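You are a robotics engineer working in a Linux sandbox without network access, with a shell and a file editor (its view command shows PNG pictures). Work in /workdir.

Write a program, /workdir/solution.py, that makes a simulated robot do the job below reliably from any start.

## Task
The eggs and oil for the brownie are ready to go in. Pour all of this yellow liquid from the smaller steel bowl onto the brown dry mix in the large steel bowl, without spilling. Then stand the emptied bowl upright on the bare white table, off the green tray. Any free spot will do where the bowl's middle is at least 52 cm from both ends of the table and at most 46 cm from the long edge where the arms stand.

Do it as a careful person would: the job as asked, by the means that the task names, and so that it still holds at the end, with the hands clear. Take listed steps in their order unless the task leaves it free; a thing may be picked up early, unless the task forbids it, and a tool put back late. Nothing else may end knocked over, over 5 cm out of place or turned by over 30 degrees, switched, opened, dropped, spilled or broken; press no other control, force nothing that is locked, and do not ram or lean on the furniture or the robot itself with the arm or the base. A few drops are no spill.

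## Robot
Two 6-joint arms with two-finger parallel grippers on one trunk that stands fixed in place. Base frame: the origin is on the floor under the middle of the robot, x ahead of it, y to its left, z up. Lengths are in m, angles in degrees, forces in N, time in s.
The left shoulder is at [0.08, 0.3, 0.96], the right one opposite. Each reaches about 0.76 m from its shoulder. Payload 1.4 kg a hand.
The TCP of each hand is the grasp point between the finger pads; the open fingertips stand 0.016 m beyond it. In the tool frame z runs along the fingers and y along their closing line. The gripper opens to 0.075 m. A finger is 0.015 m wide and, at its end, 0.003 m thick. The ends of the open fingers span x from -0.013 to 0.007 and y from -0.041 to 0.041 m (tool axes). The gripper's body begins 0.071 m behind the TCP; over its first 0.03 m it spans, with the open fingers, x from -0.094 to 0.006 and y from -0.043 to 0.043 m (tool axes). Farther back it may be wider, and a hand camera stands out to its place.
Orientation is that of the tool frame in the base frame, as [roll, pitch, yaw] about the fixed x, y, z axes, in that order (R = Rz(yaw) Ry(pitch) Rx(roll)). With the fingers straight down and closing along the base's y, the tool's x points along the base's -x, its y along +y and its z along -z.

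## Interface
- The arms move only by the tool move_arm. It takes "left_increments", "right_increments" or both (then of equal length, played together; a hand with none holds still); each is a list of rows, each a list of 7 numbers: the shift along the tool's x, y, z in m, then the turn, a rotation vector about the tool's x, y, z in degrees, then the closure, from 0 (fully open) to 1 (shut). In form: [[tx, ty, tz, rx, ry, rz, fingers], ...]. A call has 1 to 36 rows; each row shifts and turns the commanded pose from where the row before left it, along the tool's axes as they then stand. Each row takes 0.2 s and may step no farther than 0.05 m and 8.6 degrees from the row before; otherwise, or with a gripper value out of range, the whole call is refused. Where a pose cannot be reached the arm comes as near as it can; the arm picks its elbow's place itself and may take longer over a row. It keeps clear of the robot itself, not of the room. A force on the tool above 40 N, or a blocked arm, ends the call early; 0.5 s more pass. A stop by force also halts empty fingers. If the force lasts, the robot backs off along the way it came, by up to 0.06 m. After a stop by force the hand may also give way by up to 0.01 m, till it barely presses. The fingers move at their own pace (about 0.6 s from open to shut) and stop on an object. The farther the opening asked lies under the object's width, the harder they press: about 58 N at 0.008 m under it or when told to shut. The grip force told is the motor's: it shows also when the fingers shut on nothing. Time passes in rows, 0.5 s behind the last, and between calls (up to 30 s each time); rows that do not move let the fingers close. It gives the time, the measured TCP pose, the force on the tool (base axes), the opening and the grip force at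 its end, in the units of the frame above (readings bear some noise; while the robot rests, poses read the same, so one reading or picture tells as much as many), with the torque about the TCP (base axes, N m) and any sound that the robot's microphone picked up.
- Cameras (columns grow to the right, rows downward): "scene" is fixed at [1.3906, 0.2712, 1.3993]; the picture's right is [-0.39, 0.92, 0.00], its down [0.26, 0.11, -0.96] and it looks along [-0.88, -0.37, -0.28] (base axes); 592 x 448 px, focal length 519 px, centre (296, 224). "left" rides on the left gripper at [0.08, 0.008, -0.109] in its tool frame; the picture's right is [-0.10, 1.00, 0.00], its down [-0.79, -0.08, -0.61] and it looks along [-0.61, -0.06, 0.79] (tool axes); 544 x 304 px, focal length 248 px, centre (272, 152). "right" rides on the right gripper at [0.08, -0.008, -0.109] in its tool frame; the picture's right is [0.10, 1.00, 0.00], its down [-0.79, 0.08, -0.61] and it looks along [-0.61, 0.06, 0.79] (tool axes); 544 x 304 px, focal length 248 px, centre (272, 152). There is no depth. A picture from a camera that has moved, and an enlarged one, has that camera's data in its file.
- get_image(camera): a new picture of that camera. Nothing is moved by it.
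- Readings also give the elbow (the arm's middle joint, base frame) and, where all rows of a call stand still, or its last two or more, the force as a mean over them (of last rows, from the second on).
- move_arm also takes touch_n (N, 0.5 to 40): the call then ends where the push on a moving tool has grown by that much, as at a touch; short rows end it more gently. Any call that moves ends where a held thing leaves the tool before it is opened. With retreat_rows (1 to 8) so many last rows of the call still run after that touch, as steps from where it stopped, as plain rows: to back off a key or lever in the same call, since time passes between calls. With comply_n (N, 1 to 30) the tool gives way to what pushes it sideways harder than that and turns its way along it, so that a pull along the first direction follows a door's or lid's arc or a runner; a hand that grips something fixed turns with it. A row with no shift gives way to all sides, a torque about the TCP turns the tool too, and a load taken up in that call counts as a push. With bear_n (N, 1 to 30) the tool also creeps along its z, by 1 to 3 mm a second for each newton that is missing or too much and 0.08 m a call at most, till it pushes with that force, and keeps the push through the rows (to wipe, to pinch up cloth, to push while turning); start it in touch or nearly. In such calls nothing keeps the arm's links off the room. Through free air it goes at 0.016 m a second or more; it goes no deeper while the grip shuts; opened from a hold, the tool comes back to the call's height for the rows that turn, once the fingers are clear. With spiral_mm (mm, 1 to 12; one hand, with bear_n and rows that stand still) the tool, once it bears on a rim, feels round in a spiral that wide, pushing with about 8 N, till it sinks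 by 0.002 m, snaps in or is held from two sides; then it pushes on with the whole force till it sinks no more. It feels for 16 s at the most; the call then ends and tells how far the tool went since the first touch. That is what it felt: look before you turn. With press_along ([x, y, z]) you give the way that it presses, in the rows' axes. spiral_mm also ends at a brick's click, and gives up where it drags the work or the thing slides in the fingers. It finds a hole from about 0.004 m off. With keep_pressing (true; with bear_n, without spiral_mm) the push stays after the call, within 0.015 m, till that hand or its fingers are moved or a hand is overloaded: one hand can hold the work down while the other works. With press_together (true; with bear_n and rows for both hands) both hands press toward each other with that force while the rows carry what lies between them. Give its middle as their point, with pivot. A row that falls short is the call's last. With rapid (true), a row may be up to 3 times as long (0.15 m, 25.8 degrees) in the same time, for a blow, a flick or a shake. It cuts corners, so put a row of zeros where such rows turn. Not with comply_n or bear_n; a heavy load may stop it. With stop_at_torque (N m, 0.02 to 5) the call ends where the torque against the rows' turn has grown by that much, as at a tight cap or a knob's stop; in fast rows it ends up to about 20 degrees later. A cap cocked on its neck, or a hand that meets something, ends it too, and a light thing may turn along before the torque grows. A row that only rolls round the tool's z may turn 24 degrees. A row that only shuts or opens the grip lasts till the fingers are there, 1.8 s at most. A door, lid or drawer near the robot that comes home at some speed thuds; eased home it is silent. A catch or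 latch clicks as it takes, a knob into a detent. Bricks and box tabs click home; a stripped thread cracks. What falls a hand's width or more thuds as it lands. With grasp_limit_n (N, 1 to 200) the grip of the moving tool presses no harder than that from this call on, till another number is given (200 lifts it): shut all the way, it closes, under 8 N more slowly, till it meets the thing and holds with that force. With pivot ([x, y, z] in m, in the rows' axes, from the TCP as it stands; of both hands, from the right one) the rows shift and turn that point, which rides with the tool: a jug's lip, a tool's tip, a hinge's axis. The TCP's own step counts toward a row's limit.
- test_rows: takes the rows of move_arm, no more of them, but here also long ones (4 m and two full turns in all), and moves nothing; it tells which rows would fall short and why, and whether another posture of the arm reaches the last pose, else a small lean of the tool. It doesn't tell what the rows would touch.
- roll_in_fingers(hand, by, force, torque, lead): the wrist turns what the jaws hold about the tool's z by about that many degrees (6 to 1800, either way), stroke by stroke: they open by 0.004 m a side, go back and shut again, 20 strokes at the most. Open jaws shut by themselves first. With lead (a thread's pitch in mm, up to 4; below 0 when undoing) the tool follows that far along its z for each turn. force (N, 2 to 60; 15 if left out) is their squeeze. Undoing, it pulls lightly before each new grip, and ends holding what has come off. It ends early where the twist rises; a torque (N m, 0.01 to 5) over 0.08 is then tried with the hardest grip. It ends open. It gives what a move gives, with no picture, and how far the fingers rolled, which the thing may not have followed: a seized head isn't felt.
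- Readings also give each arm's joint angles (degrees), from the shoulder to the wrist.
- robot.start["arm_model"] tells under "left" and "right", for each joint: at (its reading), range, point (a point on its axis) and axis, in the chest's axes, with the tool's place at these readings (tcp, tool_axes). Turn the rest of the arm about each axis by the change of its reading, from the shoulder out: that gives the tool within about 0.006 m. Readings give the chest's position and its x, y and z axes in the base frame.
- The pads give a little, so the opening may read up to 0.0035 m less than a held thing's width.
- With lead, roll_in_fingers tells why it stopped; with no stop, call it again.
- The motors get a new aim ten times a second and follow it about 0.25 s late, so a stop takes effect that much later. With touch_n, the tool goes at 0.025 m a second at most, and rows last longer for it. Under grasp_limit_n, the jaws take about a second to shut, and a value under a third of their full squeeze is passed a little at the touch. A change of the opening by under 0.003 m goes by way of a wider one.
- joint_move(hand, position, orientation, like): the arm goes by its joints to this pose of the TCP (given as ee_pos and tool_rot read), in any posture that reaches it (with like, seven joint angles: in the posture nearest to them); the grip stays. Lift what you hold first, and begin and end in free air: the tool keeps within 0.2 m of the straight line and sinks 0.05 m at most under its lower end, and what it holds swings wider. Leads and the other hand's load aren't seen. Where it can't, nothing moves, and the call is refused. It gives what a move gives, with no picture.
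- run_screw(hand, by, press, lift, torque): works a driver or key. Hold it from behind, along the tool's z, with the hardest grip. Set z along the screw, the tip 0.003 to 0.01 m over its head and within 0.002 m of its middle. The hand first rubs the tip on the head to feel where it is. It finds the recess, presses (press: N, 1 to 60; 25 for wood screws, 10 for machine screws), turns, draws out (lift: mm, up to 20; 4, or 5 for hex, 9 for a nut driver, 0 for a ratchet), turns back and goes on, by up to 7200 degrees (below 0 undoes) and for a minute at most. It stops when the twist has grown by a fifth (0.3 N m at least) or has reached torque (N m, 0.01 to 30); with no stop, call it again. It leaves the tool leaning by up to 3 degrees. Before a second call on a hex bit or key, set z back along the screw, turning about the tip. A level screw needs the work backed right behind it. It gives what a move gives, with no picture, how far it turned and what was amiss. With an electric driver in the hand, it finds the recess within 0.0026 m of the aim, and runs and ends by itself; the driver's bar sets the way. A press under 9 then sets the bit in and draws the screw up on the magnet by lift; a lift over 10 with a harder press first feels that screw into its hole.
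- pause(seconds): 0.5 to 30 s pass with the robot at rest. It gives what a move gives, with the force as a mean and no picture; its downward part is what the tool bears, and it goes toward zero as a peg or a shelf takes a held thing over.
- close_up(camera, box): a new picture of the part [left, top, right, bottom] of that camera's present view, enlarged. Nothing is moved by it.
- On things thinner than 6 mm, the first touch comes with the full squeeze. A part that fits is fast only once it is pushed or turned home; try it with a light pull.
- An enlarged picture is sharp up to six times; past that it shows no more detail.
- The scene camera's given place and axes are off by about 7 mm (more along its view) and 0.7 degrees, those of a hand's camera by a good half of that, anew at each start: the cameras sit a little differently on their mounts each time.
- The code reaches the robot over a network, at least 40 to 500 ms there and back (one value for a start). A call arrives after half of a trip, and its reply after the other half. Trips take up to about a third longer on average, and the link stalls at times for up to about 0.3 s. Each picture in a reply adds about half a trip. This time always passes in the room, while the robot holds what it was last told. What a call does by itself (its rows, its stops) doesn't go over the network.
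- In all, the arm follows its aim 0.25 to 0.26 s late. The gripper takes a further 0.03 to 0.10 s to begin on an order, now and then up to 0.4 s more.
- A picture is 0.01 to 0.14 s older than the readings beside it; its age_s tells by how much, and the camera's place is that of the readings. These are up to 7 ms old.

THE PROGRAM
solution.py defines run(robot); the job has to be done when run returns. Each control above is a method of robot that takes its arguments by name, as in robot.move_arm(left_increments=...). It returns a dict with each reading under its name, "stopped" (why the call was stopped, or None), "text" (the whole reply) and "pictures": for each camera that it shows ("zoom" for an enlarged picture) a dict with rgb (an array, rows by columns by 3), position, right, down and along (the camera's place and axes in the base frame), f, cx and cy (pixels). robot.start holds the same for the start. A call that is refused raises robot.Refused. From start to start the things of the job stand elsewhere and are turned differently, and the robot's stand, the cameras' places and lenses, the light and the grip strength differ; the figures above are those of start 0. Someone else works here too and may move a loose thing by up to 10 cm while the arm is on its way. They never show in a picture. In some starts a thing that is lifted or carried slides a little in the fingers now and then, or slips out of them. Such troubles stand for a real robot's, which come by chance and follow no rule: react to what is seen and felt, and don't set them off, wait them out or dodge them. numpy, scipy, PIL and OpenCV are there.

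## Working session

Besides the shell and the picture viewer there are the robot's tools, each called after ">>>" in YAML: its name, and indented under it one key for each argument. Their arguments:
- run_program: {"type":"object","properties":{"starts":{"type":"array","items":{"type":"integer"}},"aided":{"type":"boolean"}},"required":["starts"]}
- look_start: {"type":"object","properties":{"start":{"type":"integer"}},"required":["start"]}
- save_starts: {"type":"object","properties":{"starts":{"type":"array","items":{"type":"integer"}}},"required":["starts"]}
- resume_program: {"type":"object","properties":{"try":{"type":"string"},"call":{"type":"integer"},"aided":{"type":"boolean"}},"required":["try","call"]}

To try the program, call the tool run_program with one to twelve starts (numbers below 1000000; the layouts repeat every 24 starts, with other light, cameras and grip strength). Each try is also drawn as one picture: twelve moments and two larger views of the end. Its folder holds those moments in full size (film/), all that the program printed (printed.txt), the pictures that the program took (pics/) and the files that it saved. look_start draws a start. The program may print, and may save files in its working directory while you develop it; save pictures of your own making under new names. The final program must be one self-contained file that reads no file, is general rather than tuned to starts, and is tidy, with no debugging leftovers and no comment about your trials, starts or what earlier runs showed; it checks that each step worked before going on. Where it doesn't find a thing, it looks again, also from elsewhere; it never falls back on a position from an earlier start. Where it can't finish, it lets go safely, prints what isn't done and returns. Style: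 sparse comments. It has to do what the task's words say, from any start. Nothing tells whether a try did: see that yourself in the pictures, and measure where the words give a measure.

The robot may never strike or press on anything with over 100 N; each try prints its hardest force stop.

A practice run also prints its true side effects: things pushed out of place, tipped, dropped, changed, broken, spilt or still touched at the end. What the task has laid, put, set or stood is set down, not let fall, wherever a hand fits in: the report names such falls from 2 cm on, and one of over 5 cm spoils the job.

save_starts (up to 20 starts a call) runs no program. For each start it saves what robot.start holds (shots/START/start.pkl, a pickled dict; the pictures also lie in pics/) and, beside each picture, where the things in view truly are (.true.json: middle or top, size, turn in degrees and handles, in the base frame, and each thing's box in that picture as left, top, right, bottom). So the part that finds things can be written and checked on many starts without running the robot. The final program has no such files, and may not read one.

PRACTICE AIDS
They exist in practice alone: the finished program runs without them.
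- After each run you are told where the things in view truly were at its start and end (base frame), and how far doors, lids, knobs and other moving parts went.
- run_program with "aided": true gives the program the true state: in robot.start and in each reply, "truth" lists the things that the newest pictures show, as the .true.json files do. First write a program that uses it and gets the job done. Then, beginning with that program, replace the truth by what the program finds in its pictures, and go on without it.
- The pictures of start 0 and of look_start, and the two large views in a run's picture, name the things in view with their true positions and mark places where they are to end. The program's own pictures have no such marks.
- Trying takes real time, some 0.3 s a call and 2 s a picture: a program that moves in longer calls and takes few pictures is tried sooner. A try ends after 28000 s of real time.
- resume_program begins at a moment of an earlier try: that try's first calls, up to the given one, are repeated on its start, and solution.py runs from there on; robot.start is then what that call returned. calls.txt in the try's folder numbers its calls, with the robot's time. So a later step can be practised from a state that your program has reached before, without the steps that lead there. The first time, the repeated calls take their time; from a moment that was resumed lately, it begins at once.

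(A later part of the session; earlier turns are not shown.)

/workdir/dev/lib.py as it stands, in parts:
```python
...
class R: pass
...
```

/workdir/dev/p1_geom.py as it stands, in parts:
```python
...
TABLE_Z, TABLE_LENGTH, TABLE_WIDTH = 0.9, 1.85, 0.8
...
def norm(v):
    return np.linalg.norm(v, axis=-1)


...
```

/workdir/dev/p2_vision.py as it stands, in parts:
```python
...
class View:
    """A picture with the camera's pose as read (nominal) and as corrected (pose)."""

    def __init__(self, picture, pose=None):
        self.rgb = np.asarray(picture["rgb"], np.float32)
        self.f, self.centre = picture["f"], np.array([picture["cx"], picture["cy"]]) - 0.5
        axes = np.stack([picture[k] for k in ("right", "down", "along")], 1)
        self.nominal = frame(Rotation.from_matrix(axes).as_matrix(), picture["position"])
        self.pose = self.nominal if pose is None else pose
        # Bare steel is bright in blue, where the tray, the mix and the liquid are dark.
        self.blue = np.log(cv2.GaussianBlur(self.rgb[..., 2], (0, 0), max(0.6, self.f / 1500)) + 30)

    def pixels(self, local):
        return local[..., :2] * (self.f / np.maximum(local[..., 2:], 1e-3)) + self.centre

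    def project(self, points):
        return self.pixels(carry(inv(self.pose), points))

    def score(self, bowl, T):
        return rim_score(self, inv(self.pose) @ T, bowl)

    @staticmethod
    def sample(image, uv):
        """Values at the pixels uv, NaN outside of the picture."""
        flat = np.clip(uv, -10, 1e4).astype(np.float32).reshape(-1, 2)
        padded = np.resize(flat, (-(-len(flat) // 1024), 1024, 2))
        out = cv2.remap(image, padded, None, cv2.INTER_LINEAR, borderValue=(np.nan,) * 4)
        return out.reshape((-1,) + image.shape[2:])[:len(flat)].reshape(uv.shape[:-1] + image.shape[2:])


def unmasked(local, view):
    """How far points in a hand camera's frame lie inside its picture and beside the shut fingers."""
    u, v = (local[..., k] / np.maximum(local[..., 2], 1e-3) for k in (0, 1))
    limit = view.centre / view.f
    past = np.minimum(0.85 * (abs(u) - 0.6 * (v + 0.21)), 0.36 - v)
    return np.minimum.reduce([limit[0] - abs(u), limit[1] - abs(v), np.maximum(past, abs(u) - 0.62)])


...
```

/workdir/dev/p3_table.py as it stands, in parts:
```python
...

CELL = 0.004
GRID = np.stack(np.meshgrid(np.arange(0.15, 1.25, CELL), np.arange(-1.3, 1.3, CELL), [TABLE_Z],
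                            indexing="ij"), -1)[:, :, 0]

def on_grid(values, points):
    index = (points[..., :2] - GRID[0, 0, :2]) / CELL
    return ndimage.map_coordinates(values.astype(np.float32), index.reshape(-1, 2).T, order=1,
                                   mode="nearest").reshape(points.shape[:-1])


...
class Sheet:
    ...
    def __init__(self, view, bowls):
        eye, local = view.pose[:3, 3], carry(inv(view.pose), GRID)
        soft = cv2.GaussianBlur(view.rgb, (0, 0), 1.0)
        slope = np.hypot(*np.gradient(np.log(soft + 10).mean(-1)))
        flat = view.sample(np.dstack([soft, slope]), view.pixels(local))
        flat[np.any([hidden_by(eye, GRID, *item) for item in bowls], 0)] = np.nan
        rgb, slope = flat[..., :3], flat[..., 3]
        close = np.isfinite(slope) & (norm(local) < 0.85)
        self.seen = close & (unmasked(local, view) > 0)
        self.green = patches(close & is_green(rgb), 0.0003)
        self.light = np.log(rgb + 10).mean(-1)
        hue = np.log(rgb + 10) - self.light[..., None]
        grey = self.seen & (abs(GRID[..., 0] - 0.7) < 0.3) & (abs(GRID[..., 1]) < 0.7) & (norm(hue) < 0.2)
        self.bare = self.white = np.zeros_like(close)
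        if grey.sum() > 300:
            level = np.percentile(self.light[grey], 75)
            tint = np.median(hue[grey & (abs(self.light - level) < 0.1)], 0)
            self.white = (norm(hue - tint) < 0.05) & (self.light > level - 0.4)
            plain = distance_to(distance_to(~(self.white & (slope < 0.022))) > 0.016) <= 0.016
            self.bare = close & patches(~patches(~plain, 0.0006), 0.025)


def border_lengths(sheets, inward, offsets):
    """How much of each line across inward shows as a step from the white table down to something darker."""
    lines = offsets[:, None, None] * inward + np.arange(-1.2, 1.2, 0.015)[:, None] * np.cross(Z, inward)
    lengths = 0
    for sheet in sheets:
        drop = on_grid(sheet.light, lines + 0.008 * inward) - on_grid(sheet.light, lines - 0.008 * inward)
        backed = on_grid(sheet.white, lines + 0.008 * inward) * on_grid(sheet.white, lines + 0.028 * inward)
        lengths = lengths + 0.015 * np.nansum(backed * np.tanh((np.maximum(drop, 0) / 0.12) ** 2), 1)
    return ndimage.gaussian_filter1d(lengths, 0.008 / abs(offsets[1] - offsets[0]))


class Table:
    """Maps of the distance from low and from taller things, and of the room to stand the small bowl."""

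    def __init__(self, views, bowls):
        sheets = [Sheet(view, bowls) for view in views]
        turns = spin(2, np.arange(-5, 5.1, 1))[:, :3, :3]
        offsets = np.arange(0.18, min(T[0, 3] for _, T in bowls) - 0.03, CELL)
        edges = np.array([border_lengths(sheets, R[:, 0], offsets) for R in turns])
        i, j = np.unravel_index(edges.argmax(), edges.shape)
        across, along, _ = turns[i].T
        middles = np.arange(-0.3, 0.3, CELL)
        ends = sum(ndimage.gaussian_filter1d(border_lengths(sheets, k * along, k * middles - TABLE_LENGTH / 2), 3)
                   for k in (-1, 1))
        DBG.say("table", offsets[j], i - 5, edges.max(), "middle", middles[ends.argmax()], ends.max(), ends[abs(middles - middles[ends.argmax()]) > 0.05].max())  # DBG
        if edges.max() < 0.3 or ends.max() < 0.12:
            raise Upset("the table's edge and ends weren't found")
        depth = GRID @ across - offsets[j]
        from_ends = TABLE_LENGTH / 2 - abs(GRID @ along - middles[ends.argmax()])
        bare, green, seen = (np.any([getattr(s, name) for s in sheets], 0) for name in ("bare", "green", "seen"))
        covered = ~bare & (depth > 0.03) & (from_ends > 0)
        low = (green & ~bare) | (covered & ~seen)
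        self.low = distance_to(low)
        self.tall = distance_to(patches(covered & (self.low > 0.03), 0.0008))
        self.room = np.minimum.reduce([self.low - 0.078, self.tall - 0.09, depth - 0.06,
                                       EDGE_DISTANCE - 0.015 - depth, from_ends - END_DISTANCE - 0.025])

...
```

```bash
cd /workdir/dev && cat p5_plan.py p6_job.py lib.py t9.py t7.py
```

```text
# ---------------------------------------------------------------- planning

AJAR = 0.25
BACKED_OFF, INSPECT = shift(-0.075 * Z), spin(1, 26, -0.145 * Z)  # from the grasp, in the tool frame
POUR_ANGLES = np.linspace(22, 102, 9)
LIP_BACK, LIP_GAP = 0.03, 0.04

# The bowl's x axis points to the grasp; lip is the bearing from there to where the liquid leaves.
Pour = namedtuple("Pour", "lip first_heading last_heading")
Plan = namedtuple("Plan", "arm grasp pick pour spot")


def grasp_pose(slant):
    """The tool in the bowl's frame, pinching the wall under the flange and slanted along the rim."""
    wall, slant = spin(1, 35)[:3, :3], np.radians(slant)
    z, y = -wall[:, 2] * np.cos(slant) + Y * np.sin(slant), -np.sign(slant) * wall[:, 0]
    return frame(np.c_[np.cross(y, z), y, z], SMALL.radius * X - 0.028 * wall[:, 2] + 0.009 * np.sign(slant) * Y)


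def pour_pose(large, pour, angle):
    """The small bowl tipped by angle, its lip near the large bowl's middle and all of it above that one's rim."""
    share = (angle - POUR_ANGLES[0]) / np.ptp(POUR_ANGLES)
    heading = pour.first_heading + share * (pour.last_heading - pour.first_heading)
    depth, radius = np.array(SMALL.profile).T
    a = np.radians(angle)[..., None]
    below = (depth * np.cos(a) - (radius[0] - radius) * np.sin(a)).max(-1)
    return (spin(2, heading, large[:3, 3] + (below + LIP_GAP)[..., None] * Z) @ spin(1, angle, -LIP_BACK * X)
            @ spin(2, -pour.lip, -radius[0] * X))


def raised(T, large):
    """The small bowl upright above T, high enough to pass over the large one."""
    return spin(2, bearing(T[..., :3, 0]), T[..., :3, 3] * [1, 1, 0] + (large[2, 3] + LIP_GAP + SMALL.height) * Z)


def bowl_gap(points, bowl, T, extra=0.0):
    offset = points - T[:3, 3]
    return block_gap(norm(offset[..., :2]) - bowl.profile[0][1], offset[..., 2] - extra)


def spot_room(table, large, points):
    return np.minimum(on_grid(table.room, points), norm(points[..., :2] - large[:2, 3]) - 0.25)


def arm_gap(arm, q, table, large):
    centres, radii = arm.balls(q, AJAR)
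    centres = centres + arm.drift
    return (np.minimum(table.gap(centres), bowl_gap(centres, LARGE, large, 0.03)) - radii).min(-1)


def make_plan(arms, table, small, large, pouring, shunned):
    """The arm, grasp, pour and spot that leave the most room to the joints' limits and to things around."""
    def strain(arm, tools):
        q, room = arm.posture(tools)
        cost = np.full(room.shape[:-1], np.inf)
        ok = room.min(-1) > 1
        gap = np.minimum(arm_gap(arm, q[ok], table, large), arm.self_gap(q[ok])).min(-1)
        cost[ok] = np.exp(-room[ok].min(-1) / 8) + np.where(gap > -0.015, 0.5 * np.exp(-gap / 0.01), np.inf)
        return cost

    def handling(T, grasp):
        return np.stack([T @ grasp, T @ grasp @ BACKED_OFF, raised(T, large) @ grasp], -3)

    turns = np.arange(-180, 180, 10)
    picks = small @ spin(2, turns)
    shun = sum(np.exp(-(wrap(bearing(picks[:, :3, 0]) - a) / 15) ** 2) for a in shunned)
    cells = GRID[::3, ::3].reshape(-1, 3)
    room = spot_room(table, large, cells)
    if room.max() <= 0:
        raise Trouble("no free spot was seen on the table")
    side = 1 if small[1, 3] < large[1, 3] else -1
    lips, first, swing = (v.reshape(-1, 1) for v in np.meshgrid(-side * np.arange(90, 166, 15), turns, turns[13:24]))
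    pours = Pour(lips, first, first + swing)
    tipped = pour_pose(large, pours, POUR_ANGLES[::2])
    options = []
    for arm in arms:
        crowding = 2 * np.exp(-room / 0.012) + 0.3 * norm(cells - arm.base) ** 2
        usable = np.flatnonzero(room > 0)
        usable = usable[np.argsort(crowding[usable])[:400]]
        spots = spin(2, turns, cells[usable, None] + SMALL.height * Z).reshape(-1, 4, 4)
        for slant in (42, 54):
            grasp = grasp_pose(side * slant)
            costs = [strain(arm, np.concatenate([handling(picks, grasp), picks[:, None] @ grasp @ INSPECT], 1)) + shun,
                     strain(arm, tipped @ grasp) + abs(swing[:, 0]) / 2000,
                     strain(arm, handling(spots, grasp)) + np.repeat(crowding[usable], len(turns))]
            i, j, k = (cost.argmin() for cost in costs)
            pour = Pour(*(v[j, 0] for v in pours)) if pouring else None
            total = costs[0][i] + costs[2][k] + (costs[1][j] if pouring else 0)
            DBG.say("option", arm.side, slant, np.array([c.min() for c in costs]), bearing(picks[i, :3, 0]).round(), np.array(pour or 0), spots[k, :2, 3], bearing(spots[k, :3, 0]).round(), spot_room(table, large, spots[k, :3, 3]))  # DBG
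            options.append((total, Plan(arm, grasp, picks[i], pour, spots[k])))
    total, plan = min(options, key=lambda option: option[0])
    if not np.isfinite(total):
        raise Trouble("neither arm can reach through the whole job")
    return plan


# ---------------------------------------------------------------- the job

FULL_WEIGHT, EMPTY_WEIGHT = 7.0, 3.0


def aloft(arm):
    """A gap function that keeps an arm on its own side, and high or behind the table."""
    def gap(q):
        centres, radii = arm.balls(q)
        x, y, z = np.moveaxis(centres, -1, 0)
        return (np.minimum(np.maximum(z - TABLE_Z - 0.23, 0.25 - x), arm.sign * y - 0.03) - radii).min(-1)
    return gap


def inside_share(view, bowl, T, colour):
    """The share of the bowl's lower inside that shows in the given colour, or NaN if it can't be seen."""
    points = np.vstack([k * r * circle(24) - d * Z for d, r in bowl.profile[-2:] for k in (0.3, 0.6, 0.9)])
    eye = (inv(T) @ view.pose)[:3, 3]
    crossing = points + (eye - points) * (points[:, 2:] / (points[:, 2:] - eye[2]))
    rgb = view.sample(view.rgb, view.project(carry(T, points)))
    seen = (eye[2] > 0) & (norm(crossing) < bowl.radius - 2 * bowl.flange) & np.isfinite(rgb[:, 0])
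    seen &= unmasked(carry(inv(view.pose) @ T, points), view) > 0
    return colour(rgb[seen]).mean() if seen.sum() > 20 else np.nan


class Job:
    def __init__(self, robot):
        self.robot = robot
        self.arms = [Arm(robot, "right"), Arm(robot, "left")]
        self.arm, self.watcher = self.arms
        self.scene = self.eye = self.table = self.small = self.large = self.home = None
        self.hold = None  # the tool in the frame of the bowl, while it's held
        self.poured = False

    def bowls(self):
        return [(SMALL, self.small), (LARGE, self.large)]

    def zoom(self):
        uv = self.scene.project(np.vstack([ring(*item) for item in self.bowls()]))
        size = np.array(self.scene.rgb.shape[1::-1])
        low = np.clip(uv.min(0) - 35, 0, size - 100)
        high = np.clip(uv.max(0) + 35, low + 100, size)
        reply = self.robot.close_up(camera="scene", box=[*low.tolist(), *high.tolist()])
        return View(reply["pictures"]["zoom"], self.scene.pose)

    def rise(self):
        for arm in self.arms:
            lift = TABLE_Z + 0.12 - arm.command[2, 3]
            if lift > 0.02:
                arm.follow(arm.line(shift([-0.02, 0, lift]) @ arm.command))
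            arm.closure = 1.0
            arm.follow([REST], 0.17)

    def find_bowls(self):
        """Finds both bowls in the scene camera and from both hands. Gives the hands' views."""
        def best(views, bowl):
            return max((seek([view], bowl, standing(bowl, (0.58, 0)), ANYWHERE) for view in views),
                       key=lambda found: found[1])

        views = []
        for aside in (0.0, 0.15, -0.15):
            self.scene = View(self.robot.get_image(camera="scene")["pictures"]["scene"])
            (self.small, _), (self.large, sure) = (best([self.scene] + views, bowl) for bowl in (SMALL, LARGE))
            DBG.say("scene", self.small[:3, 3], _, self.large[:3, 3], sure)  # DBG
            rims = [(ring(*item), 1) for item in self.bowls()]
            views = []
            for arm in self.arms:
                outermost = max((arm.sign * points[:, 1]).max() for points, _ in rims)
                zone = np.array([0.47, arm.sign * min(outermost + 0.11, 0.42), TABLE_Z])
                groups = rims + [(np.r_[zone + 0.17 * circle(10), zone + 0.08 * circle(10)], 3)]
                gap = aloft(arm)
                arm.travel(arm.viewpoint(groups, zone + [0, arm.sign * aside, 0.45], gap), gap)
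                views.append(arm.look())
            if sure < 0.6:
                self.large = best(views, LARGE)[0]
            self.large = standing(LARGE, self.large[:2, 3])
            for view in views:
                aim(view, [(LARGE, self.large)])
            self.small = standing(SMALL, best(views, SMALL)[0][:2, 3])
            cameras = [(view, view.nominal, HAND_DOUBT) for view in views]
            cameras.append((self.zoom(), self.scene.nominal, SCENE_DOUBT))
            for view, _, doubt in cameras:
                aim(view, self.bowls(), 1.5 * doubt)
            self.small, self.large = adjust(cameras, [(*item, STANDING_DOUBT) for item in self.bowls()])
            self.scene.pose = cameras[2][0].pose
            scores = np.array([[view.score(*item) for view, _, _ in cameras] for item in self.bowls()])
            DBG.say("found", self.small[:3, 3], self.large[:3, 3], scores.ravel())  # DBG
            if np.median(scores, 1).min() > 0.45:
                return views
        raise Trouble("the two steel bowls weren't found")

    def sweep(self, arm, view):
        """Swings the arm outward about its base alone, so that the view's correction holds for the new views."""
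        postures = arm.q + arm.sign * np.arange(0, 150, 5)[:, None] * np.eye(6)[0]
        end = np.array([[x, arm.sign * y, TABLE_Z] for x in np.arange(0.25, 1, 0.1) for y in (0.5, 0.7, 0.9, 1.1)])
        free = np.minimum.accumulate(arm.self_gap(postures)) > 0.015
        last = (free * arm.shown(postures, end)).argmax()
        views = []
        for q in postures[[last // 2, last]]:
            arm.follow([q], 0.17)
            views.append(arm.look())
            views[-1].pose = views[-1].nominal @ inv(view.nominal) @ view.pose
        return views

    def survey(self):
        views = self.find_bowls()
        for arm, view in zip(self.arms, views[:]):
            arm.calibrate(view)
            views += self.sweep(arm, view)
        DBG.survey(self, views)  # DBG
        DBG.say("yellow", *[inside_share(v, SMALL, self.small, is_yellow) for v in views], "brown", *[inside_share(v, LARGE, self.large, is_brown) for v in views])  # DBG
        self.table = Table(views, self.bowls())

    def route(self, plan):
        """The poses that the small bowl passes."""
        stops = [plan.pick, raised(plan.pick, self.large), raised(plan.spot, self.large), plan.spot]
        if plan.pour:
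            tipped = pour_pose(self.large, plan.pour, POUR_ANGLES)
            stops[2:2] = tipped[[0, 4, 8, 0]]
        return np.concatenate([stops[:1]] + [glide(A, B, 4) for A, B in zip(stops, stops[1:])])

    def post_watcher(self, plan):
        """Sets the free hand where it sees the work and is out of its way."""
        arm, watcher = self.arm, self.watcher
        route = self.route(plan)
        tools = np.concatenate([route @ plan.grasp, route[[0, -1]] @ plan.grasp @ INSPECT])
        swept = cKDTree(np.vstack([*arm.balls(arm.posture(tools)[0])[0], *carry(route, 0.07 * circle(8))]))

        def gap(q):
            centres, radii = watcher.balls(q)
            return np.minimum(aloft(watcher)(q), (swept.query(centres)[0] - radii).min(-1) - 0.08)

        groups = [(ring(LARGE, self.large), 2), (ring(SMALL, plan.pick), 2), (ring(SMALL, plan.spot), 1),
                  (ring(SMALL, route[::2]).reshape(-1, 3), 3)]
        near = (self.large[:3, 3] + plan.pick[:3, 3]) / 2 + 0.45 * Z
        watcher.closure = 1.0
        watcher.travel(watcher.viewpoint(groups, near, gap), aloft(watcher))
        view = watcher.look()
        aim(view, self.bowls())
        adjust([(view, view.nominal, HAND_DOUBT)], [(*item, KNOWN_DOUBT) for item in self.bowls()])
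        self.eye = view.pose
        DBG.say("watcher", *[view.score(*item) for item in self.bowls()], np.array([watcher.shown(watcher.q, g) for g, _ in groups]))  # DBG

    def watch(self):
        return [self.watcher.look(self.eye), self.zoom()]

    def refresh(self):
        """Finds the standing bowls again. Gives how far they lie from where they were thought to be."""
        views, moved = self.watch(), 0.0
        found = []
        for bowl, T in self.bowls():
            new, score = locate(views, bowl, T, NEARBY)
            DBG.fit(self, "refresh", bowl, new, T, score, views)  # DBG
            if score < 0.3:
                raise Upset("a bowl is no longer where it stood")
            found.append(frame(T[:3, :3], new[:3, 3]))
            moved = max(moved, norm((new - T)[:3, 3]))
        if moved > 0.012:
            self.small, self.large = found
        return moved

    def gap(self, q):
        """The room round the empty working hand."""
        (centres, radii), (others, other_radii) = self.arm.balls(q, AJAR), self.watcher.balls(self.watcher.q)
        apart = np.minimum((norm(centres[..., None, :] - others) - other_radii).min(-1) - 0.02,
                           bowl_gap(centres + self.arm.drift, SMALL, self.small))
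        return np.minimum(arm_gap(self.arm, q, self.table, self.large), (apart - radii).min(-1))

    def pick(self, plan):
        arm, target = self.arm, plan.pick @ plan.grasp
        self.small = self.home = plan.pick
        arm.closure = AJAR
        arm.travel(arm.posture(target @ INSPECT)[0], self.gap)
        if self.refresh() > 0.012:
            raise Upset("a bowl was moved")
        view = arm.look()
        aim(view, self.bowls())
        adjust([(view, view.nominal, HAND_DOUBT)], [(SMALL, self.small, KNOWN_DOUBT / 3),
                                                     (LARGE, self.large, 3 * KNOWN_DOUBT)])
        DBG.say("before", arm.drift, between(np.eye(4), arm.skew)[3:].round(1))  # DBG
        arm.calibrate(view)
        DBG.say("inspect", arm.drift, between(np.eye(4), arm.skew)[3:].round(1), *[view.score(*item) for item in self.bowls()])  # DBG
        DBG.draw("inspect", [view], self.bowls())  # DBG
        arm.follow(arm.line(target @ BACKED_OFF), 0.08)
        if self.refresh() > 0.012:
            raise Upset("a bowl was moved")
        arm.follow(arm.line(target), 0.05, trim=arm.retrim())
        arm.settle()
        DBG.draw("at", [arm.look(arm.truly(arm.measured()) @ arm.mount)], self.bowls())  # DBG
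        if self.refresh() > 0.012:
            raise Upset("a bowl was moved")
        if DBG.dry: raise Trouble("dry")  # DBG
        arm.grip(1.0, 6)
        if not 0.005 < arm.reading("width") < 0.015:
            raise Upset("the fingers missed the rim")
        self.hold = plan.grasp
        arm.load_at = (inv(plan.grasp) @ [0, 0, -0.06, 1])[:3]
        weight = EMPTY_WEIGHT if self.poured else FULL_WEIGHT
        away = unit((self.small - self.large)[:3, 3] * [1, 1, 0])
        rise = np.array([0.002, 0.008, 0.016, 0.03])
        poses = shift(rise[:, None] * (Z + 0.6 * away)) @ self.small
        self.bring(poses, 0.04, weight * np.array([0.6, 1, 1, 1]))
        self.bring(glide(self.small, raised(self.small, self.large)), 0.07)
        self.gauge()

    def bring(self, poses, speed, weight=None, trim=None):
        """Carries the held bowl through the poses."""
        self.arm.follow(self.arm.posture(poses @ self.hold)[0], speed, weight, trim)
        self.small = poses[-1]
        DBG.held(self)  # DBG
        if self.arm.reading("width") < 0.002:
            raise Upset("the bowl slipped out of the fingers")

    def gauge(self):
        """Measures how the bowl really hangs in the fingers."""
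        views = self.watch()
        tool = self.arm.truly(self.arm.measured())
        T, score = locate(views, SMALL, tool @ inv(self.hold), IN_HAND)
        DBG.fit(self, "gauge", SMALL, T, tool @ inv(self.hold), score, views)  # DBG
        if score > 0.3:
            hold = inv(T) @ tool
            self.hold = spin(2, bearing(self.hold[:3, 3]) - bearing(hold[:3, 3])) @ hold
        DBG.say("      hold", self.hold[:3, 3], self.hold[2, :3], "yellow", inside_share(views[0], SMALL, T, is_yellow))  # DBG
        return views

    def pour(self, plan):
        def poses(angles):
            return pour_pose(self.large, plan.pour, angles)

        arm = self.arm
        self.bring(glide(self.small, poses(POUR_ANGLES)[0]), 0.06, trim=arm.retrim())
        for angles in (POUR_ANGLES[:3], POUR_ANGLES[3:6], POUR_ANGLES[6:]):
            self.gauge()
            self.bring(poses(angles), 0.03, np.interp(angles, [40, 80], [FULL_WEIGHT, EMPTY_WEIGHT]), arm.retrim())
        self.gauge()
        self.robot.pause(seconds=8)
        self.gauge()
        self.bring(poses(POUR_ANGLES[::-1]), 0.1)
        self.poured = True
        self.gauge()

    def set_down(self, spot):
        arm = self.arm
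        self.bring(glide(self.small, raised(spot, self.large)), 0.1, trim=arm.retrim())
        self.gauge()
        self.bring(glide(raised(spot, self.large), shift(0.05 * Z) @ spot), 0.07, trim=arm.retrim())
        self.gauge()
        self.bring(glide(shift(0.05 * Z) @ spot, shift(0.004 * Z) @ spot), 0.04, trim=arm.retrim())
        self.bring(glide(self.small, shift(-0.004 * Z) @ spot), 0.02, 0.0)
        self.small = spot
        self.let_go()

    def let_go(self):
        arm = self.arm
        self.hold = None
        arm.grip(AJAR, 5)
        here = arm.truly(arm.tool())
        arm.follow(arm.posture(np.r_[glide(here, here @ BACKED_OFF), glide(here @ BACKED_OFF, here @ INSPECT)])[0],
                   0.08, 0.0, np.zeros(6))

    def work(self):
        self.rise()
        self.survey()
        for _ in range(3):
            plan = make_plan(self.arms, self.table, self.small, self.large, not self.poured, [])
            self.arm, self.watcher = sorted(self.arms, key=lambda arm: arm is not plan.arm)
            try:
                self.post_watcher(plan)
                self.pick(plan)
                self.pour(plan)
                self.set_down(plan.spot)
                self.refresh()
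                break
            except Upset as why:
                print(why)
                if self.hold is not None:
                    self.watch()
                    return
        self.arm.travel(REST, self.gap)


def run(robot):
    robot = DBG.wrap(robot)  # DBG
    try:
        Job(robot).work()
    except Trouble as why:
        print("Not done:", why)
    finally:  # DBG
        DBG.save()  # DBG
from common import *
import glob,sys
exec(''.join(open('/workdir/dev/'+f).read() for f in 'p1_geom.py dbg.py p2_vision.py p3_table.py p4_arm.py p5_plan.py p6_job.py'.split()))
def mk(d):
    N=d['nominal'];return View(dict(rgb=d['rgb'],f=d['f'],cx=d['centre'][0]+.5,cy=d['centre'][1]+.5,right=N[:3,0],down=N[:3,1],along=N[:3,2],position=N[:3,3]),d['pose'])
def logs(pat):
    for f in sorted(glob.glob('/workdir/runs/%s/log.pkl'%pat)):
        s=int(f.split('start')[1].split('/')[0]);yield f.split('/')[-2],pickle.load(open(f,'rb')),load(s%24)[1]
def drawn(v,bowls):
    im=v.rgb.astype('u1').copy()
    for b,T in bowls:
        for u in v.project(carry(T,b.radius*circle(36))):
            if abs(u).max()<2000: cv2.circle(im,(int(u[0]*8),int(u[1]*8)),7,(255,0,0),-1,cv2.LINE_AA,3)
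    return im
class R: pass

def rect(P,c,hx,hy): return np.hypot(np.maximum(abs(P[...,0]-c[0])-hx,0),np.maximum(abs(P[...,1]-c[1])-hy,0))
def clearance(T,xy):
    t=table(T);P=np.array(xy[:2])-t;Tr=np.array(T['small mixing bowl']['centre'][:2])-t+[.037,.133]
    d=dict(tray=min(rect(P,Tr,.145,.222),rect(P,Tr,.05,.2485))-.078,tin=norm(P-[-.105,-.535])-.202,cereal=norm(P-[.078,-.447])-.158,nut=norm(P-[-.1,.495])-.13,near=P[0]+.21,far=.2-P[0],end=.4-abs(P[1]),large=norm(P-Tr-[.003,.112])-.243)
    return {k:int(v*1000) for k,v in sorted(d.items(),key=lambda x:x[1])[:3]}
from lib import *
import os
# cache of sheets for end tests
out={}
for name,log,T in list(logs('010*'))+list(logs('009*')):
    e=[e for e in log if e['kind']=='survey'][0];t=table(T)+e['large'][:2,3]-T['large mixing bowl']['centre'][:2]
    V=[mk(d) for d in e['views']];B=[(SMALL,e['small']),(LARGE,e['large'])]
    S=[Sheet(v,B) for v in V]
    for s,v in zip(S,V):
        lg=np.log(v.sample(cv2.GaussianBlur(v.rgb,(0,0),1),v.project(GRID))+10);h=lg-lg.mean(-1)[...,None];s.col=norm(h-np.nanmedian(h[s.white],0))
    mids=np.arange(-.3,.3,CELL);o=[]
    for beyond,kc,comb in(([.008,.04,.08,.12,.16,.2,.24],0,'sum'),([.008,.04,.08,.12,.16,.2,.24],3,'sum'),([.008,.04,.08,.12],3,'sum'),([.008,.04,.08,.12,.16,.2,.24],3,'max')):
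        tot=0
        for k in(-1,1):
            n=k*Y;lines=(k*mids-.925)[:,None,None]*n+(t[0]-.26+np.arange(0,.8,.015))[:,None]*X
            L=[]
            for s in S:
                g=s.light+kc*np.maximum(0,s.col-.06)*3
                drop=on_grid(s.light,lines+.008*n)-np.maximum(on_grid(g,lines-.008*n),np.nanmax([on_grid(g,lines-b*n) for b in beyond],0))
                back=on_grid(s.white,lines+.008*n)*on_grid(s.white,lines+.028*n)
                L.append(ndimage.gaussian_filter1d(.015*np.nansum(back*np.tanh((np.maximum(drop,0)/.1)**2),1),3.6))
            tot=tot+(np.sum(L,0) if comb=='sum' else np.max(L,0))
        ok=abs(mids-t[1])<.05
        o.append('%+4d %.2f/%.2f'%((mids[tot.argmax()]-t[1])*1000,tot[ok].max(),tot[~ok].max()))
    print(name,' | '.join(o))
from lib import *
ims=[]
for name,log,T in logs(sys.argv[1]):
    DBG.table=t=table(T)
    e=[e for e in log if e['kind']=='survey'][0];r=R();r.start=log[0]['start']
    V=[mk(d) for d in e['views']];B=[(SMALL,e['small']),(LARGE,e['large'])];t0=time.time()
    O=[];DBG.say=lambda *a:O.append(a)
    tb=Table(V,B);t1=time.time()
    off=e['large'][:2,3]-T['large mixing bowl']['centre'][:2];o=O[0];print(name,'edge %+d turn %d len %.2f | mid %+d %.2f/%.2f'%((o[1]-t[0]-off[0]+.26)*1000,o[2],o[3],(o[5]-t[1]-off[1]+.55*np.radians(o[2]))*1000,o[6],o[7]))
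    arms=[Arm(r,'right'),Arm(r,'left')]
    for a,v in zip(arms,V): a.calibrate(v)
    im=np.nan_to_num(np.nanmax([v.sample(v.rgb,v.project(GRID)) for v in V],0));im[tb.tall==0]*=[1,.6,.6];im[tb.low==0]*=[.5,1,.5];im[tb.room>0]*=[.6,.8,1]
    try:
        p=make_plan(arms,tb,e['small'],e['large'],True,[])
        O=sorted([o for o in O if o[0]=='option'],key=lambda o:o[3].sum());print('    ',*O[0][1:-1],round(float(O[0][-1]),3),'true',clearance(T,p.spot[:2,3]-off))
        px=lambda P:tuple(((P[:2]-GRID[0,0,:2])/CELL)[::-1].astype(int).tolist())
        im=np.ascontiguousarray(im)
        for P in(p.spot,p.pick): cv2.circle(im,px(P[:3,3]),int(.11/CELL),(0,0,255));cv2.line(im,px(P[:3,3]),px((P@p.grasp)[:3,3]),(0,0,255))
    except Trouble as x: print(name,x)
    ims.append(im.astype('u1')[20:200,130:-150])
mont(ims,4,'/tmp/a.png')
```

```bash
cd /workdir/dev && cp -r /workdir/dev /workdir/dev_backup1 && python3 - <<'EOF'
s=open('p3_table.py').read()
s=s.replace('''def on_grid(values, points):
    index = (points[..., :2] - GRID[0, 0, :2]) / CELL
    return ndimage.map_coordinates(values.astype(np.float32), index.reshape(-1, 2).T, order=1,
                                   mode="nearest").reshape(points.shape[:-1])
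''','''def on_grid(values, points):
    index = np.clip((points[..., :2] - GRID[0, 0, :2]) / CELL, 0, np.array(values.shape) - 2)
    return sample(np.asarray(values, np.float32), index[..., ::-1])
''')
s=s.replace("view.sample(","sample(")
s=s.replace('''        self.bare = self.white = np.zeros_like(close)
''','''        self.bare = self.white = self.coloured = np.zeros_like(close)
''')
s=s.replace('''            self.white = (norm(hue - tint) < 0.05) & (self.light > level - 0.4)
''','''            self.white = (norm(hue - tint) < 0.05) & (self.light > level - 0.4)
            self.coloured = np.maximum(0, norm(hue - tint) - 0.06)
''')
a=s.index('def border_lengths');b=s.index('class Table')
s=s[:a]+'''def border_lengths(sheets, inward, offsets, beyond=0.0):
    """How much of each line across inward shows as a step from the white table down to a grey floor."""
    lines = offsets[:, None, None] * inward + np.arange(-1.2, 1.2, 0.015)[:, None] * np.cross(Z, inward)
    lengths = []
    for sheet in sheets:
        outside = [on_grid(sheet.light + (9 * sheet.coloured if beyond else 0), lines - d * inward)
                   for d in np.arange(0.008, beyond + 0.01, 0.04)]
        drop = on_grid(sheet.light, lines + 0.008 * inward) - np.maximum(outside[0], np.fmax.reduce(outside))
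        backed = on_grid(sheet.white, lines + 0.008 * inward) * on_grid(sheet.white, lines + 0.028 * inward)
        lengths.append(0.015 * np.nansum(backed * np.tanh((np.maximum(drop, 0) / 0.11) ** 2), 1))
    return ndimage.gaussian_filter1d(lengths, 3.6 if beyond else 2)


'''+s[b:]
s=s.replace("border_lengths(sheets, R[:, 0], offsets) for R in turns","border_lengths(sheets, R[:, 0], offsets).sum(0) for R in turns")
s=s.replace('''sum(ndimage.gaussian_filter1d(border_lengths(sheets, k * along, k * middles - TABLE_LENGTH / 2), 3)
                   for k in (-1, 1))''','''sum(border_lengths(sheets, k * along, k * middles - TABLE_LENGTH / 2, 0.24).max(0) for k in (-1, 1))''')
s=s.replace("self.tall - 0.09,","self.tall - 0.095,")
open('p3_table.py','w').write(s)

s=open('p2_vision.py').read()
a=s.index('    @staticmethod\n    def sample');b=s.index('def unmasked')
s=s[:a].rstrip()+'''


def sample(image, uv):
    """Values at the pixels uv, NaN outside of the image."""
    flat = np.clip(uv, -10, 1e4).astype(np.float32).reshape(-1, 2)
    padded = np.resize(flat, (len(flat) // 1024 + 1, 1024, 2))
    out = cv2.remap(image, padded, None, cv2.INTER_LINEAR, borderValue=(np.nan,) * 4)
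    return out.reshape((-1,) + image.shape[2:])[:len(flat)].reshape(uv.shape[:-1] + image.shape[2:])


'''+s[b:]
s=s.replace("view.sample(","sample(")
open('p2_vision.py','w').write(s)
s=open('p6_job.py').read().replace("view.sample(","sample(");open('p6_job.py','w').write(s)
s=open('t7.py').read().replace("v.sample(","sample(");open('t7.py','w').write(s)
EOF
time python3 t7.py '01[0]*' 2>&1 | tail -30
```

```text
/workdir/dev/t7.py:12: RuntimeWarning: All-NaN axis encountered
  im=np.nan_to_num(np.nanmax([sample(v.rgb,v.project(GRID)) for v in V],0));im[tb.tall==0]*=[1,.6,.6];im[tb.low==0]*=[.5,1,.5];im[tb.room>0]*=[.6,.8,1]
010_start25 edge +3 turn 0 len 1.92 | mid -11 0.43/0.06
     right 42 [0.283 0.127 0.873] -120.0 [-120  110  160] [0.39  0.224] -100.0 0.02 true {'tray': 21, 'large': 27, 'near': 35}
010_start26 edge +1 turn 0 len 1.64 | mid +0 0.33/0.12
     right 54 [0.085 0.055 0.508] -130.0 [-135  110  120] [ 0.45  -0.316] -130.0 0.019 true {'tray': 19, 'tin': 22, 'near': 37}
010_start27 edge +6 turn 0 len 1.50 | mid -9 0.33/0.08
     right 54 [0.117 0.022 0.529] -130.0 [-135  130  140] [ 0.558 -0.364] -150.0 0.019 true {'tray': 10, 'tin': 22, 'cereal': 42}
010_start31 edge +9 turn 0 len 1.35 | mid -3 0.38/0.10
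     left 54 [0.15  0.007 1.777] -170.0 [-150   80   80] [0.438 0.464] -130.0 0.002 true {'large': 16, 'near': 21, 'nut': 31}
010_start34 edge -1 turn 0 len 1.51 | mid -15 0.25/0.23
     right 54 [0.227 0.012 0.366] -110.0 [-150  120  130] [ 0.678 -0.328] -140.0 0.031 true {'cereal': 14, 'tray': 48, 'far': 99}
010_start35 edge +3 turn 0 len 2.24 | mid +2 0.42/0.09
     right 54 [0.112 0.029 0.338] -120.0 [-135   90  110] [0.462 0.188] -100.0 0.039 true {'large': 46, 'tray': 55, 'near': 55}
010_start36 edge +9 turn -1 len 1.14 | mid +4 0.25/0.07
     right 54 [0.131 0.026 0.465] -130.0 [-135  110  130] [ 0.45  -0.424] -130.0 0.02 true {'tray': 21, 'tin': 28, 'near': 37}
010_start37 edge +5 turn 0 len 2.01 | mid +13 0.34/0.13
     right 54 [0.085 0.027 0.5  ] -130.0 [-135  110  130] [ 0.45  -0.364] -120.0 0.019 true {'tray': 9, 'tin': 31, 'near': 41}
010_start41 edge +2 turn 0 len 2.37 | mid -6 0.47/0.16
     left 54 [0.208 0.023 0.703] -170.0 [-135   70   90] [ 0.45  -0.208] 160.0 0.02 true {'tray': 20, 'near': 34, 'tin': 126}
010_start42 edge +6 turn 0 len 1.57 | mid +2 0.44/0.16
     right 54 [0.101 0.265 0.177] -120.0 [-135  100  120] [ 0.414 -0.328] -120.0 0.038 true {'tray': 34, 'near': 54, 'tin': 60}
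010_start45 edge +2 turn 0 len 2.15 | mid +4 0.46/0.09
     right 54 [0.132 0.067 0.863] -120.0 [-135  100  110] [ 0.438 -0.388] -130.0 0.011 true {'tin': 12, 'tray': 18, 'near': 26}
010_start46 edge +6 turn -1 len 1.86 | mid -6 0.39/0.18
     right 54 [0.354 0.022 0.325] -130.0 [-135  110  120] [0.414 0.188] -100.0 0.035 true {'large': 42, 'tray': 50, 'near': 54}
real	0m41.050s
user	0m25.281s
sys	0m0.716s
```

```bash
cd /workdir && cat runs/009_start0/printed.txt | head -120 | cut -c1-220; nproc
```

```text
scene [ 0.491 -0.195  0.971] 0.767 [0.539 0.067 1.005] 0.941
viewpoint right [ 0.246 -0.197  1.329] 4.151 [  61.  -25.  101.   71.  -52. -110.]
travel right 0.021 [0.039 0.021] [-5. -3. -6. -4. -6.  2.]
viewpoint left [0.216 0.239 1.374] 4.296 [-68. -31.  90.  77.  47. 109.]
travel left 0.035 [0.035 0.043] [ 0. -1. -2. -2.  1.  2.]
found [ 0.506 -0.163  0.994] [0.545 0.081 1.017] [0.857 0.692 0.731 0.731 0.713 0.927]
  !! moved 14 lid [0.39, 0.55, 1.02] [0.4, 0.67, 1.067] 90.0 0
  !! moved 15 lid [0.4, 0.67, 1.067] [0.39, 0.55, 1.02] 75.0 0
  !! moved 15 lid [0.39, 0.55, 1.02] [0.4, 0.67, 1.067] 90.0 0
  !! moved 16 lid [0.4, 0.67, 1.067] [0.39, 0.55, 1.02] 75.0 0
  !! moved 16 lid [0.39, 0.55, 1.02] [0.4, 0.67, 1.067] 90.0 0
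  !! moved 16 lid [0.4, 0.67, 1.067] [0.39, 0.8, 1.167] 110.0 0
yellow 0.878 0.803 0.857 nan nan nan brown 0.981 0.992 nan nan 0.987 nan
option right 42 [0.161 0.08  0.853] -130.0 [-120  120  150] [ 0.402 -0.376] -130.0 0.011
option right 54 [0.204 0.027 0.881] -90.0 [-135  120  130] [ 0.402 -0.376] -120.0 0.011
option left 42 [  inf 0.021 1.144] 180.0 [-135   50   70] [0.39  0.296] -120.0 0.007
option left 54 [  inf 0.013 1.17 ] 180.0 [-150   50   60] [0.39  0.296] -110.0 0.007
viewpoint left [0.214 0.335 1.347] 6.273 [-42. -40.  93.  78.  30. 108.]
travel left 0.044 [0.048 0.044] [-1.  0. -2. -1. -0. -4.]
  !! moved 17 lid [0.39, 0.8, 1.167] [0.39, 0.55, 1.02] 75.0 0
watcher 0.574 0.727 [0.862 1.    0.965 0.9  ]
travel right 0.061 [0.064 0.061] [ 0. -0.  0.  0. -0.  0.]
   19 r 30 t 54.6 e [-1. -1.  0.] lag [-0.1  0.3  0.  -0.2  0.5 -0. ] ld 0.0 w 0.0563 0  
     21 refresh S d [-2. -5. -2.] 1.5 sc 0.75 [0.7  0.79] TRUE-this [1. 4. 1.] tilt 0/2
     21 refresh L d [-1.  1. -1.] 1.2 sc 0.87 [0.8  0.94] TRUE-this [ 1. -1.  1.] tilt 0/1
before [0.001 0.004 0.006] [ 1.3  1.1 -0.3]
inspect [0.006 0.001 0.001] [-1.3 -1.9 -1.8] 0.571 0.207
   23 r 9 t 60.0 e [ 0. -1.  3.] lag [ 0.4 -0.   0.7 -0.7 -0.5  0.4] ld 0.0 w 0.0563 0  
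     25 refresh S d [-1. -5. -1.] 1.5 sc 0.74 [0.69 0.79] TRUE-this [-0.  4.  1.] tilt 0/2
     25 refresh L d [-1.  1. -1.] 1.2 sc 0.87 [0.8  0.94] TRUE-this [ 1. -2.  1.] tilt 0/1
   26 r 11 t 64.7 e [-1.  0. -0.] lag [-0.2  0.2 -0.2 -0.1  0.2 -0.3] ld 0.0 w 0.0563 0  
   27 r 2 t 65.9 e [-1.  0. -2.] lag [-0.2 -0.  -0.2  0.   0.3 -0.3] ld 0.0 w 0.0563 0  
     29 refresh S d [-0. -5. -1.] 1.3 sc 0.72 [0.69 0.74] TRUE-this [-0.  4.  1.] tilt 0/1
     29 refresh L d [-1.  1. -1.] 1.2 sc 0.87 [0.81 0.94] TRUE-this [ 1. -2.  1.] tilt 0/1
   30 r 6 t 70.0 e [-2.  0. -3.] lag [-0.3 -0.1 -0.2 -0.4  0.5  0.3] ld 0.0 w 0.0101 57  
   31 r 18 t 74.4 e [ 5.  3. -2.] lag [-0.2 -0.6 -0.7  2.2 -0.1 -1.2] ld 7.0 w 0.0101 58  
      held TRUE-this [6. 0. 4.] tilt 4/0 room 53.0
   32 r 12 t 77.5 e [4. 3. 6.] lag [-0.2  0.6 -0.8  2.3 -0.3 -1. ] ld 7.0 w 0.0101 58  
      held TRUE-this [ 6. -1. 13.] tilt 5/0 room 53.0
     34 gauge S d [ 0. -3.  5.] 2.6 sc 0.78 [0.76 0.8 ] TRUE-this [-0. -2. -1.] tilt 5/5
      hold [ 0.088  0.009 -0.024] [-0.567  0.536 -0.625] yellow nan
  !! moved 35 fork [0.592, 0.143, 0.98] [0.923, -0.052, 0.904] 90.0 4
   35 r 20 t 83.5 e [ 1. -2.  5.] lag [ 0.1  0.8 -0.9  1.2  0.4  0.1] ld 7.0 w 0.0101 58  
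      held TRUE-this [ 3. -5.  5.] tilt 22/22 room 10.0
  !! moved 36 fork [0.923, -0.052, 0.904] [0.592, 0.143, 0.98] -111.0 138
  !! moved 36 fork [0.592, 0.143, 0.98] [0.923, -0.052, 0.904] 90.0 4
  !! moved 37 fork [0.923, -0.052, 0.904] [0.592, 0.143, 0.98] -111.0 138
  !! moved 37 fork [0.592, 0.143, 0.98] [0.923, -0.052, 0.904] 90.0 4
     37 gauge S d [ 1.  0. -1.] 0.3 sc 0.82 [0.82 0.82] TRUE-this [ 0. -3. -0.] tilt 22/22
      hold [ 0.089  0.009 -0.023] [-0.571  0.533 -0.624] yellow 0.926
  !! moved 38 fork [0.923, -0.052, 0.904] [0.591, 0.143, 0.98] -111.0 139
  !! moved 38 fork [0.591, 0.143, 0.98] [0.923, -0.052, 0.904] 90.0 4
   38 r 22 t 89.8 e [ 4.  2. -7.] lag [-0.1 -1.6  1.2 -0.5  0.4  0.2] ld 6.8 w 0.0103 58  
      held TRUE-this [  2.  -3. -14.] tilt 41/42 room 18.0
  !! moved 39 fork [0.923, -0.052, 0.904] [0.591, 0.143, 0.98] -111.0 139
  !! moved 39 fork [0.591, 0.143, 0.98] [0.923, -0.052, 0.904] 90.0 4
  !! moved 40 fork [0.923, -0.052, 0.904] [0.591, 0.143, 0.98] -111.0 139
  !! moved 40 fork [0.591, 0.143, 0.98] [0.923, -0.052, 0.904] 90.0 4
     40 gauge S d [ 1. -3. -4.] 3.7 sc 0.69 [0.66 0.71] TRUE-this [-0. -1. -0.] tilt 41/41
      hold [ 0.088  0.009 -0.021] [-0.598  0.561 -0.572] yellow 0.562
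  !! moved 41 fork [0.923, -0.052, 0.904] [0.591, 0.143, 0.98] -111.0 139
   41 r 36 t 98.9 e [ 2. -1.  7.] lag [ 0.2 -0.4  1.3 -0.   0.1 -0.3] ld 3.8 w 0.0101 58  
      held TRUE-this [ 2. -5. 14.] tilt 72/72 room 52.0
     43 gauge S d [ 2.  4. 10.] 4.3 sc 0.39 [0.44 0.35] TRUE-this [-0. -6. -3.] tilt 72/71
      hold [ 0.085  0.009 -0.029] [-0.617  0.598 -0.51 ] yellow 0.007
   44 r 20 t 104.9 e [ 2.  2. -6.] lag [-0.1 -0.6  0.3 -0.7  0.2  0.1] ld 3.0 w 0.01 58  
   45 r 20 t 109.7 e [ 2.  1. -6.] lag [ 0.1 -0.1 -0.2 -0.7 -0.2  0.2] ld 3.0 w 0.01 58  
      held TRUE-this [ 3. -7. -3.] tilt 103/102 room 28.0
     47 gauge S d [ 7. -5.  1.] 5.4 sc 0.42 [0.48 0.36] TRUE-this [-5. -4. -1.] tilt 103/106
      hold [ 0.084  0.009 -0.021] [-0.548  0.61  -0.572] yellow 0.0
     50 gauge S d [-0.  0.  0.] 0.6 sc 0.41 [0.47 0.35] TRUE-this [-6. -5. -1.] tilt 103/106
      hold [ 0.084  0.009 -0.021] [-0.547  0.603 -0.58 ] yellow 0.0
   51 r 29 t 127.3 e [-6.  2. -2.] lag [-0.6  1.  -1.5  0.1  0.3  0.7] ld 3.0 w 0.01 58  
      held TRUE-this [-16.  15.  -1.] tilt 18/22 room 16.0
     53 gauge S d [-9. 12.  3.] 4.8 sc 0.81 [0.81 0.8 ] TRUE-this [-1. -3. -0.] tilt 18/18
      hold [ 0.093  0.009 -0.022] [-0.605  0.543 -0.582] yellow 0.0
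   54 r 28 t 134.9 e [-1.  5. -4.] lag [-0.4  0.2 -0.6 -0.6  0.  -0.7] ld 3.0 w 0.01 58  
      held TRUE-this [-5. -8. -9.] tilt 1/0 room 39.0
     56 gauge S d [ 1. -7. -3.] 1.7 sc 0.69 [0.7  0.68] TRUE-this [-4. -5. -3.] tilt 1/2
      hold [ 0.088  0.009 -0.022] [-0.59   0.567 -0.574] yellow nan
   57 r 11 t 138.9 e [-0. -0.  1.] lag [ 0.4 -0.7  0.8 -1.  -0.7  0. ] ld 3.0 w 0.01 58  
      held TRUE-this [-4. -5. -2.] tilt 1/0 room 50.0
     59 gauge S d [ 0. -3. -2.] 0.7 sc 0.77 [0.79 0.75] TRUE-this [-5. -2. -2.] tilt 1/1
      hold [ 0.086  0.009 -0.021] [-0.583  0.566 -0.583] yellow nan
   60 r 8 t 142.4 e [-1. -1.  4.] lag [ 0.5  0.4  0.4 -0.8 -0.5  0.2] ld 3.0 w 0.01 58  
      held TRUE-this [-6. -3.  2.] tilt 0/0 room 41.0
   61 r 9 t 145.0 e [-0. -1.  5.] lag [ 0.4  0.5  0.5 -0.5 -0.5 -0. ] ld 0.0 w 0.01 58  
      held TRUE-this [-4. -4.  4.] tilt 0/0 room 39.0
   62 r 5 t 147.2 e [-1. -0.  4.] lag [ 0.4  0.5  0.3 -0.5 -0.6 -0. ] ld 0.0 w 0.0564 0  
   63 r 17 t 151.4 e [-0.  3. -2.] lag [-0.1  0.3 -0.8  0.2 -0.3  0. ] ld 0.0 w 0.0564 0  
     65 refresh S d [ 4. -0.  2.] 0.4 sc 0.77 [0.73 0.82] TRUE-this [-9. -3. -2.] tilt 0/0
     65 refresh L d [ 1.  1. -1.] 1.2 sc 0.88 [0.82 0.95] TRUE-this [-0. -2.  1.] tilt 0/1
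travel right 0.026 [0.026 0.065] [ 1. -0. -3. -6.  1. -1.]
   66 r 11 t 156.3 e [ 2. -0. -1.] lag [ 1.5  0.4 -0.9  0.9 -1.7  1. ] ld 0.0 w 0.0564 0  
cpu 21
                                                                                                                                                                                                                            
2
```

```bash
cd /workdir/dev && python3 - <<'EOF'
s=open('p3_table.py').read()
s=s.replace('''def border_lengths(sheets, inward, offsets, beyond=0.0):
    """How much of each line across inward shows as a step from the white table down to a grey floor."""
    lines = offsets[:, None, None] * inward + np.arange(-1.2, 1.2, 0.015)[:, None] * np.cross(Z, inward)
''','''def border_lengths(sheets, line, inward, offsets, beyond=0.0):
    """How much of the line, at each offset, shows as a step from the white table down to a darker floor."""
    lines = line + offsets[:, None, None] * inward
''')
s=s.replace("edges = np.array([border_lengths(sheets, R[:, 0], offsets).sum(0) for R in turns])","""line = np.arange(-1.2, 1.2, PACE)[:, None]
        edges = np.array([border_lengths(sheets, line * R[:, 1], R[:, 0], offsets).sum(0) for R in turns])""")
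s=s.replace("ends = sum(border_lengths(sheets, k * along, k * middles - TABLE_LENGTH / 2, 0.24).max(0) for k in (-1, 1))","""line = (offsets[j] + np.arange(0, TABLE_WIDTH, PACE))[:, None] * across
        ends = sum(border_lengths(sheets, line, k * along, k * middles - TABLE_LENGTH / 2, 0.24).max(0)
                   for k in (-1, 1))""")
s=s.replace("lengths.append(0.015 *","lengths.append(PACE *").replace("CELL = 0.004","CELL, PACE = 0.004, 0.015")
open('p3_table.py','w').write(s)
EOF
time python3 t7.py '01[0]*' 2>&1 | grep edge
```

```text
010_start25 edge +3 turn 0 len 1.92 | mid -11 0.44/0.06
010_start26 edge +1 turn 0 len 1.64 | mid +0 0.33/0.08
010_start27 edge +6 turn 0 len 1.50 | mid -9 0.33/0.06
010_start31 edge +9 turn 0 len 1.35 | mid -3 0.38/0.09
010_start34 edge -1 turn 0 len 1.51 | mid -15 0.25/0.04
010_start35 edge +3 turn 0 len 2.24 | mid +2 0.42/0.06
010_start36 edge +9 turn -1 len 1.14 | mid +4 0.25/0.07
010_start37 edge +5 turn 0 len 2.01 | mid +13 0.34/0.13
010_start41 edge +2 turn 0 len 2.37 | mid -6 0.47/0.16
010_start42 edge +6 turn 0 len 1.57 | mid +2 0.44/0.15
010_start45 edge +2 turn 0 len 2.15 | mid +4 0.45/0.05
010_start46 edge +6 turn -1 len 1.86 | mid -6 0.39/0.18
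real	0m41.569s
user	0m25.176s
sys	0m0.768s
```

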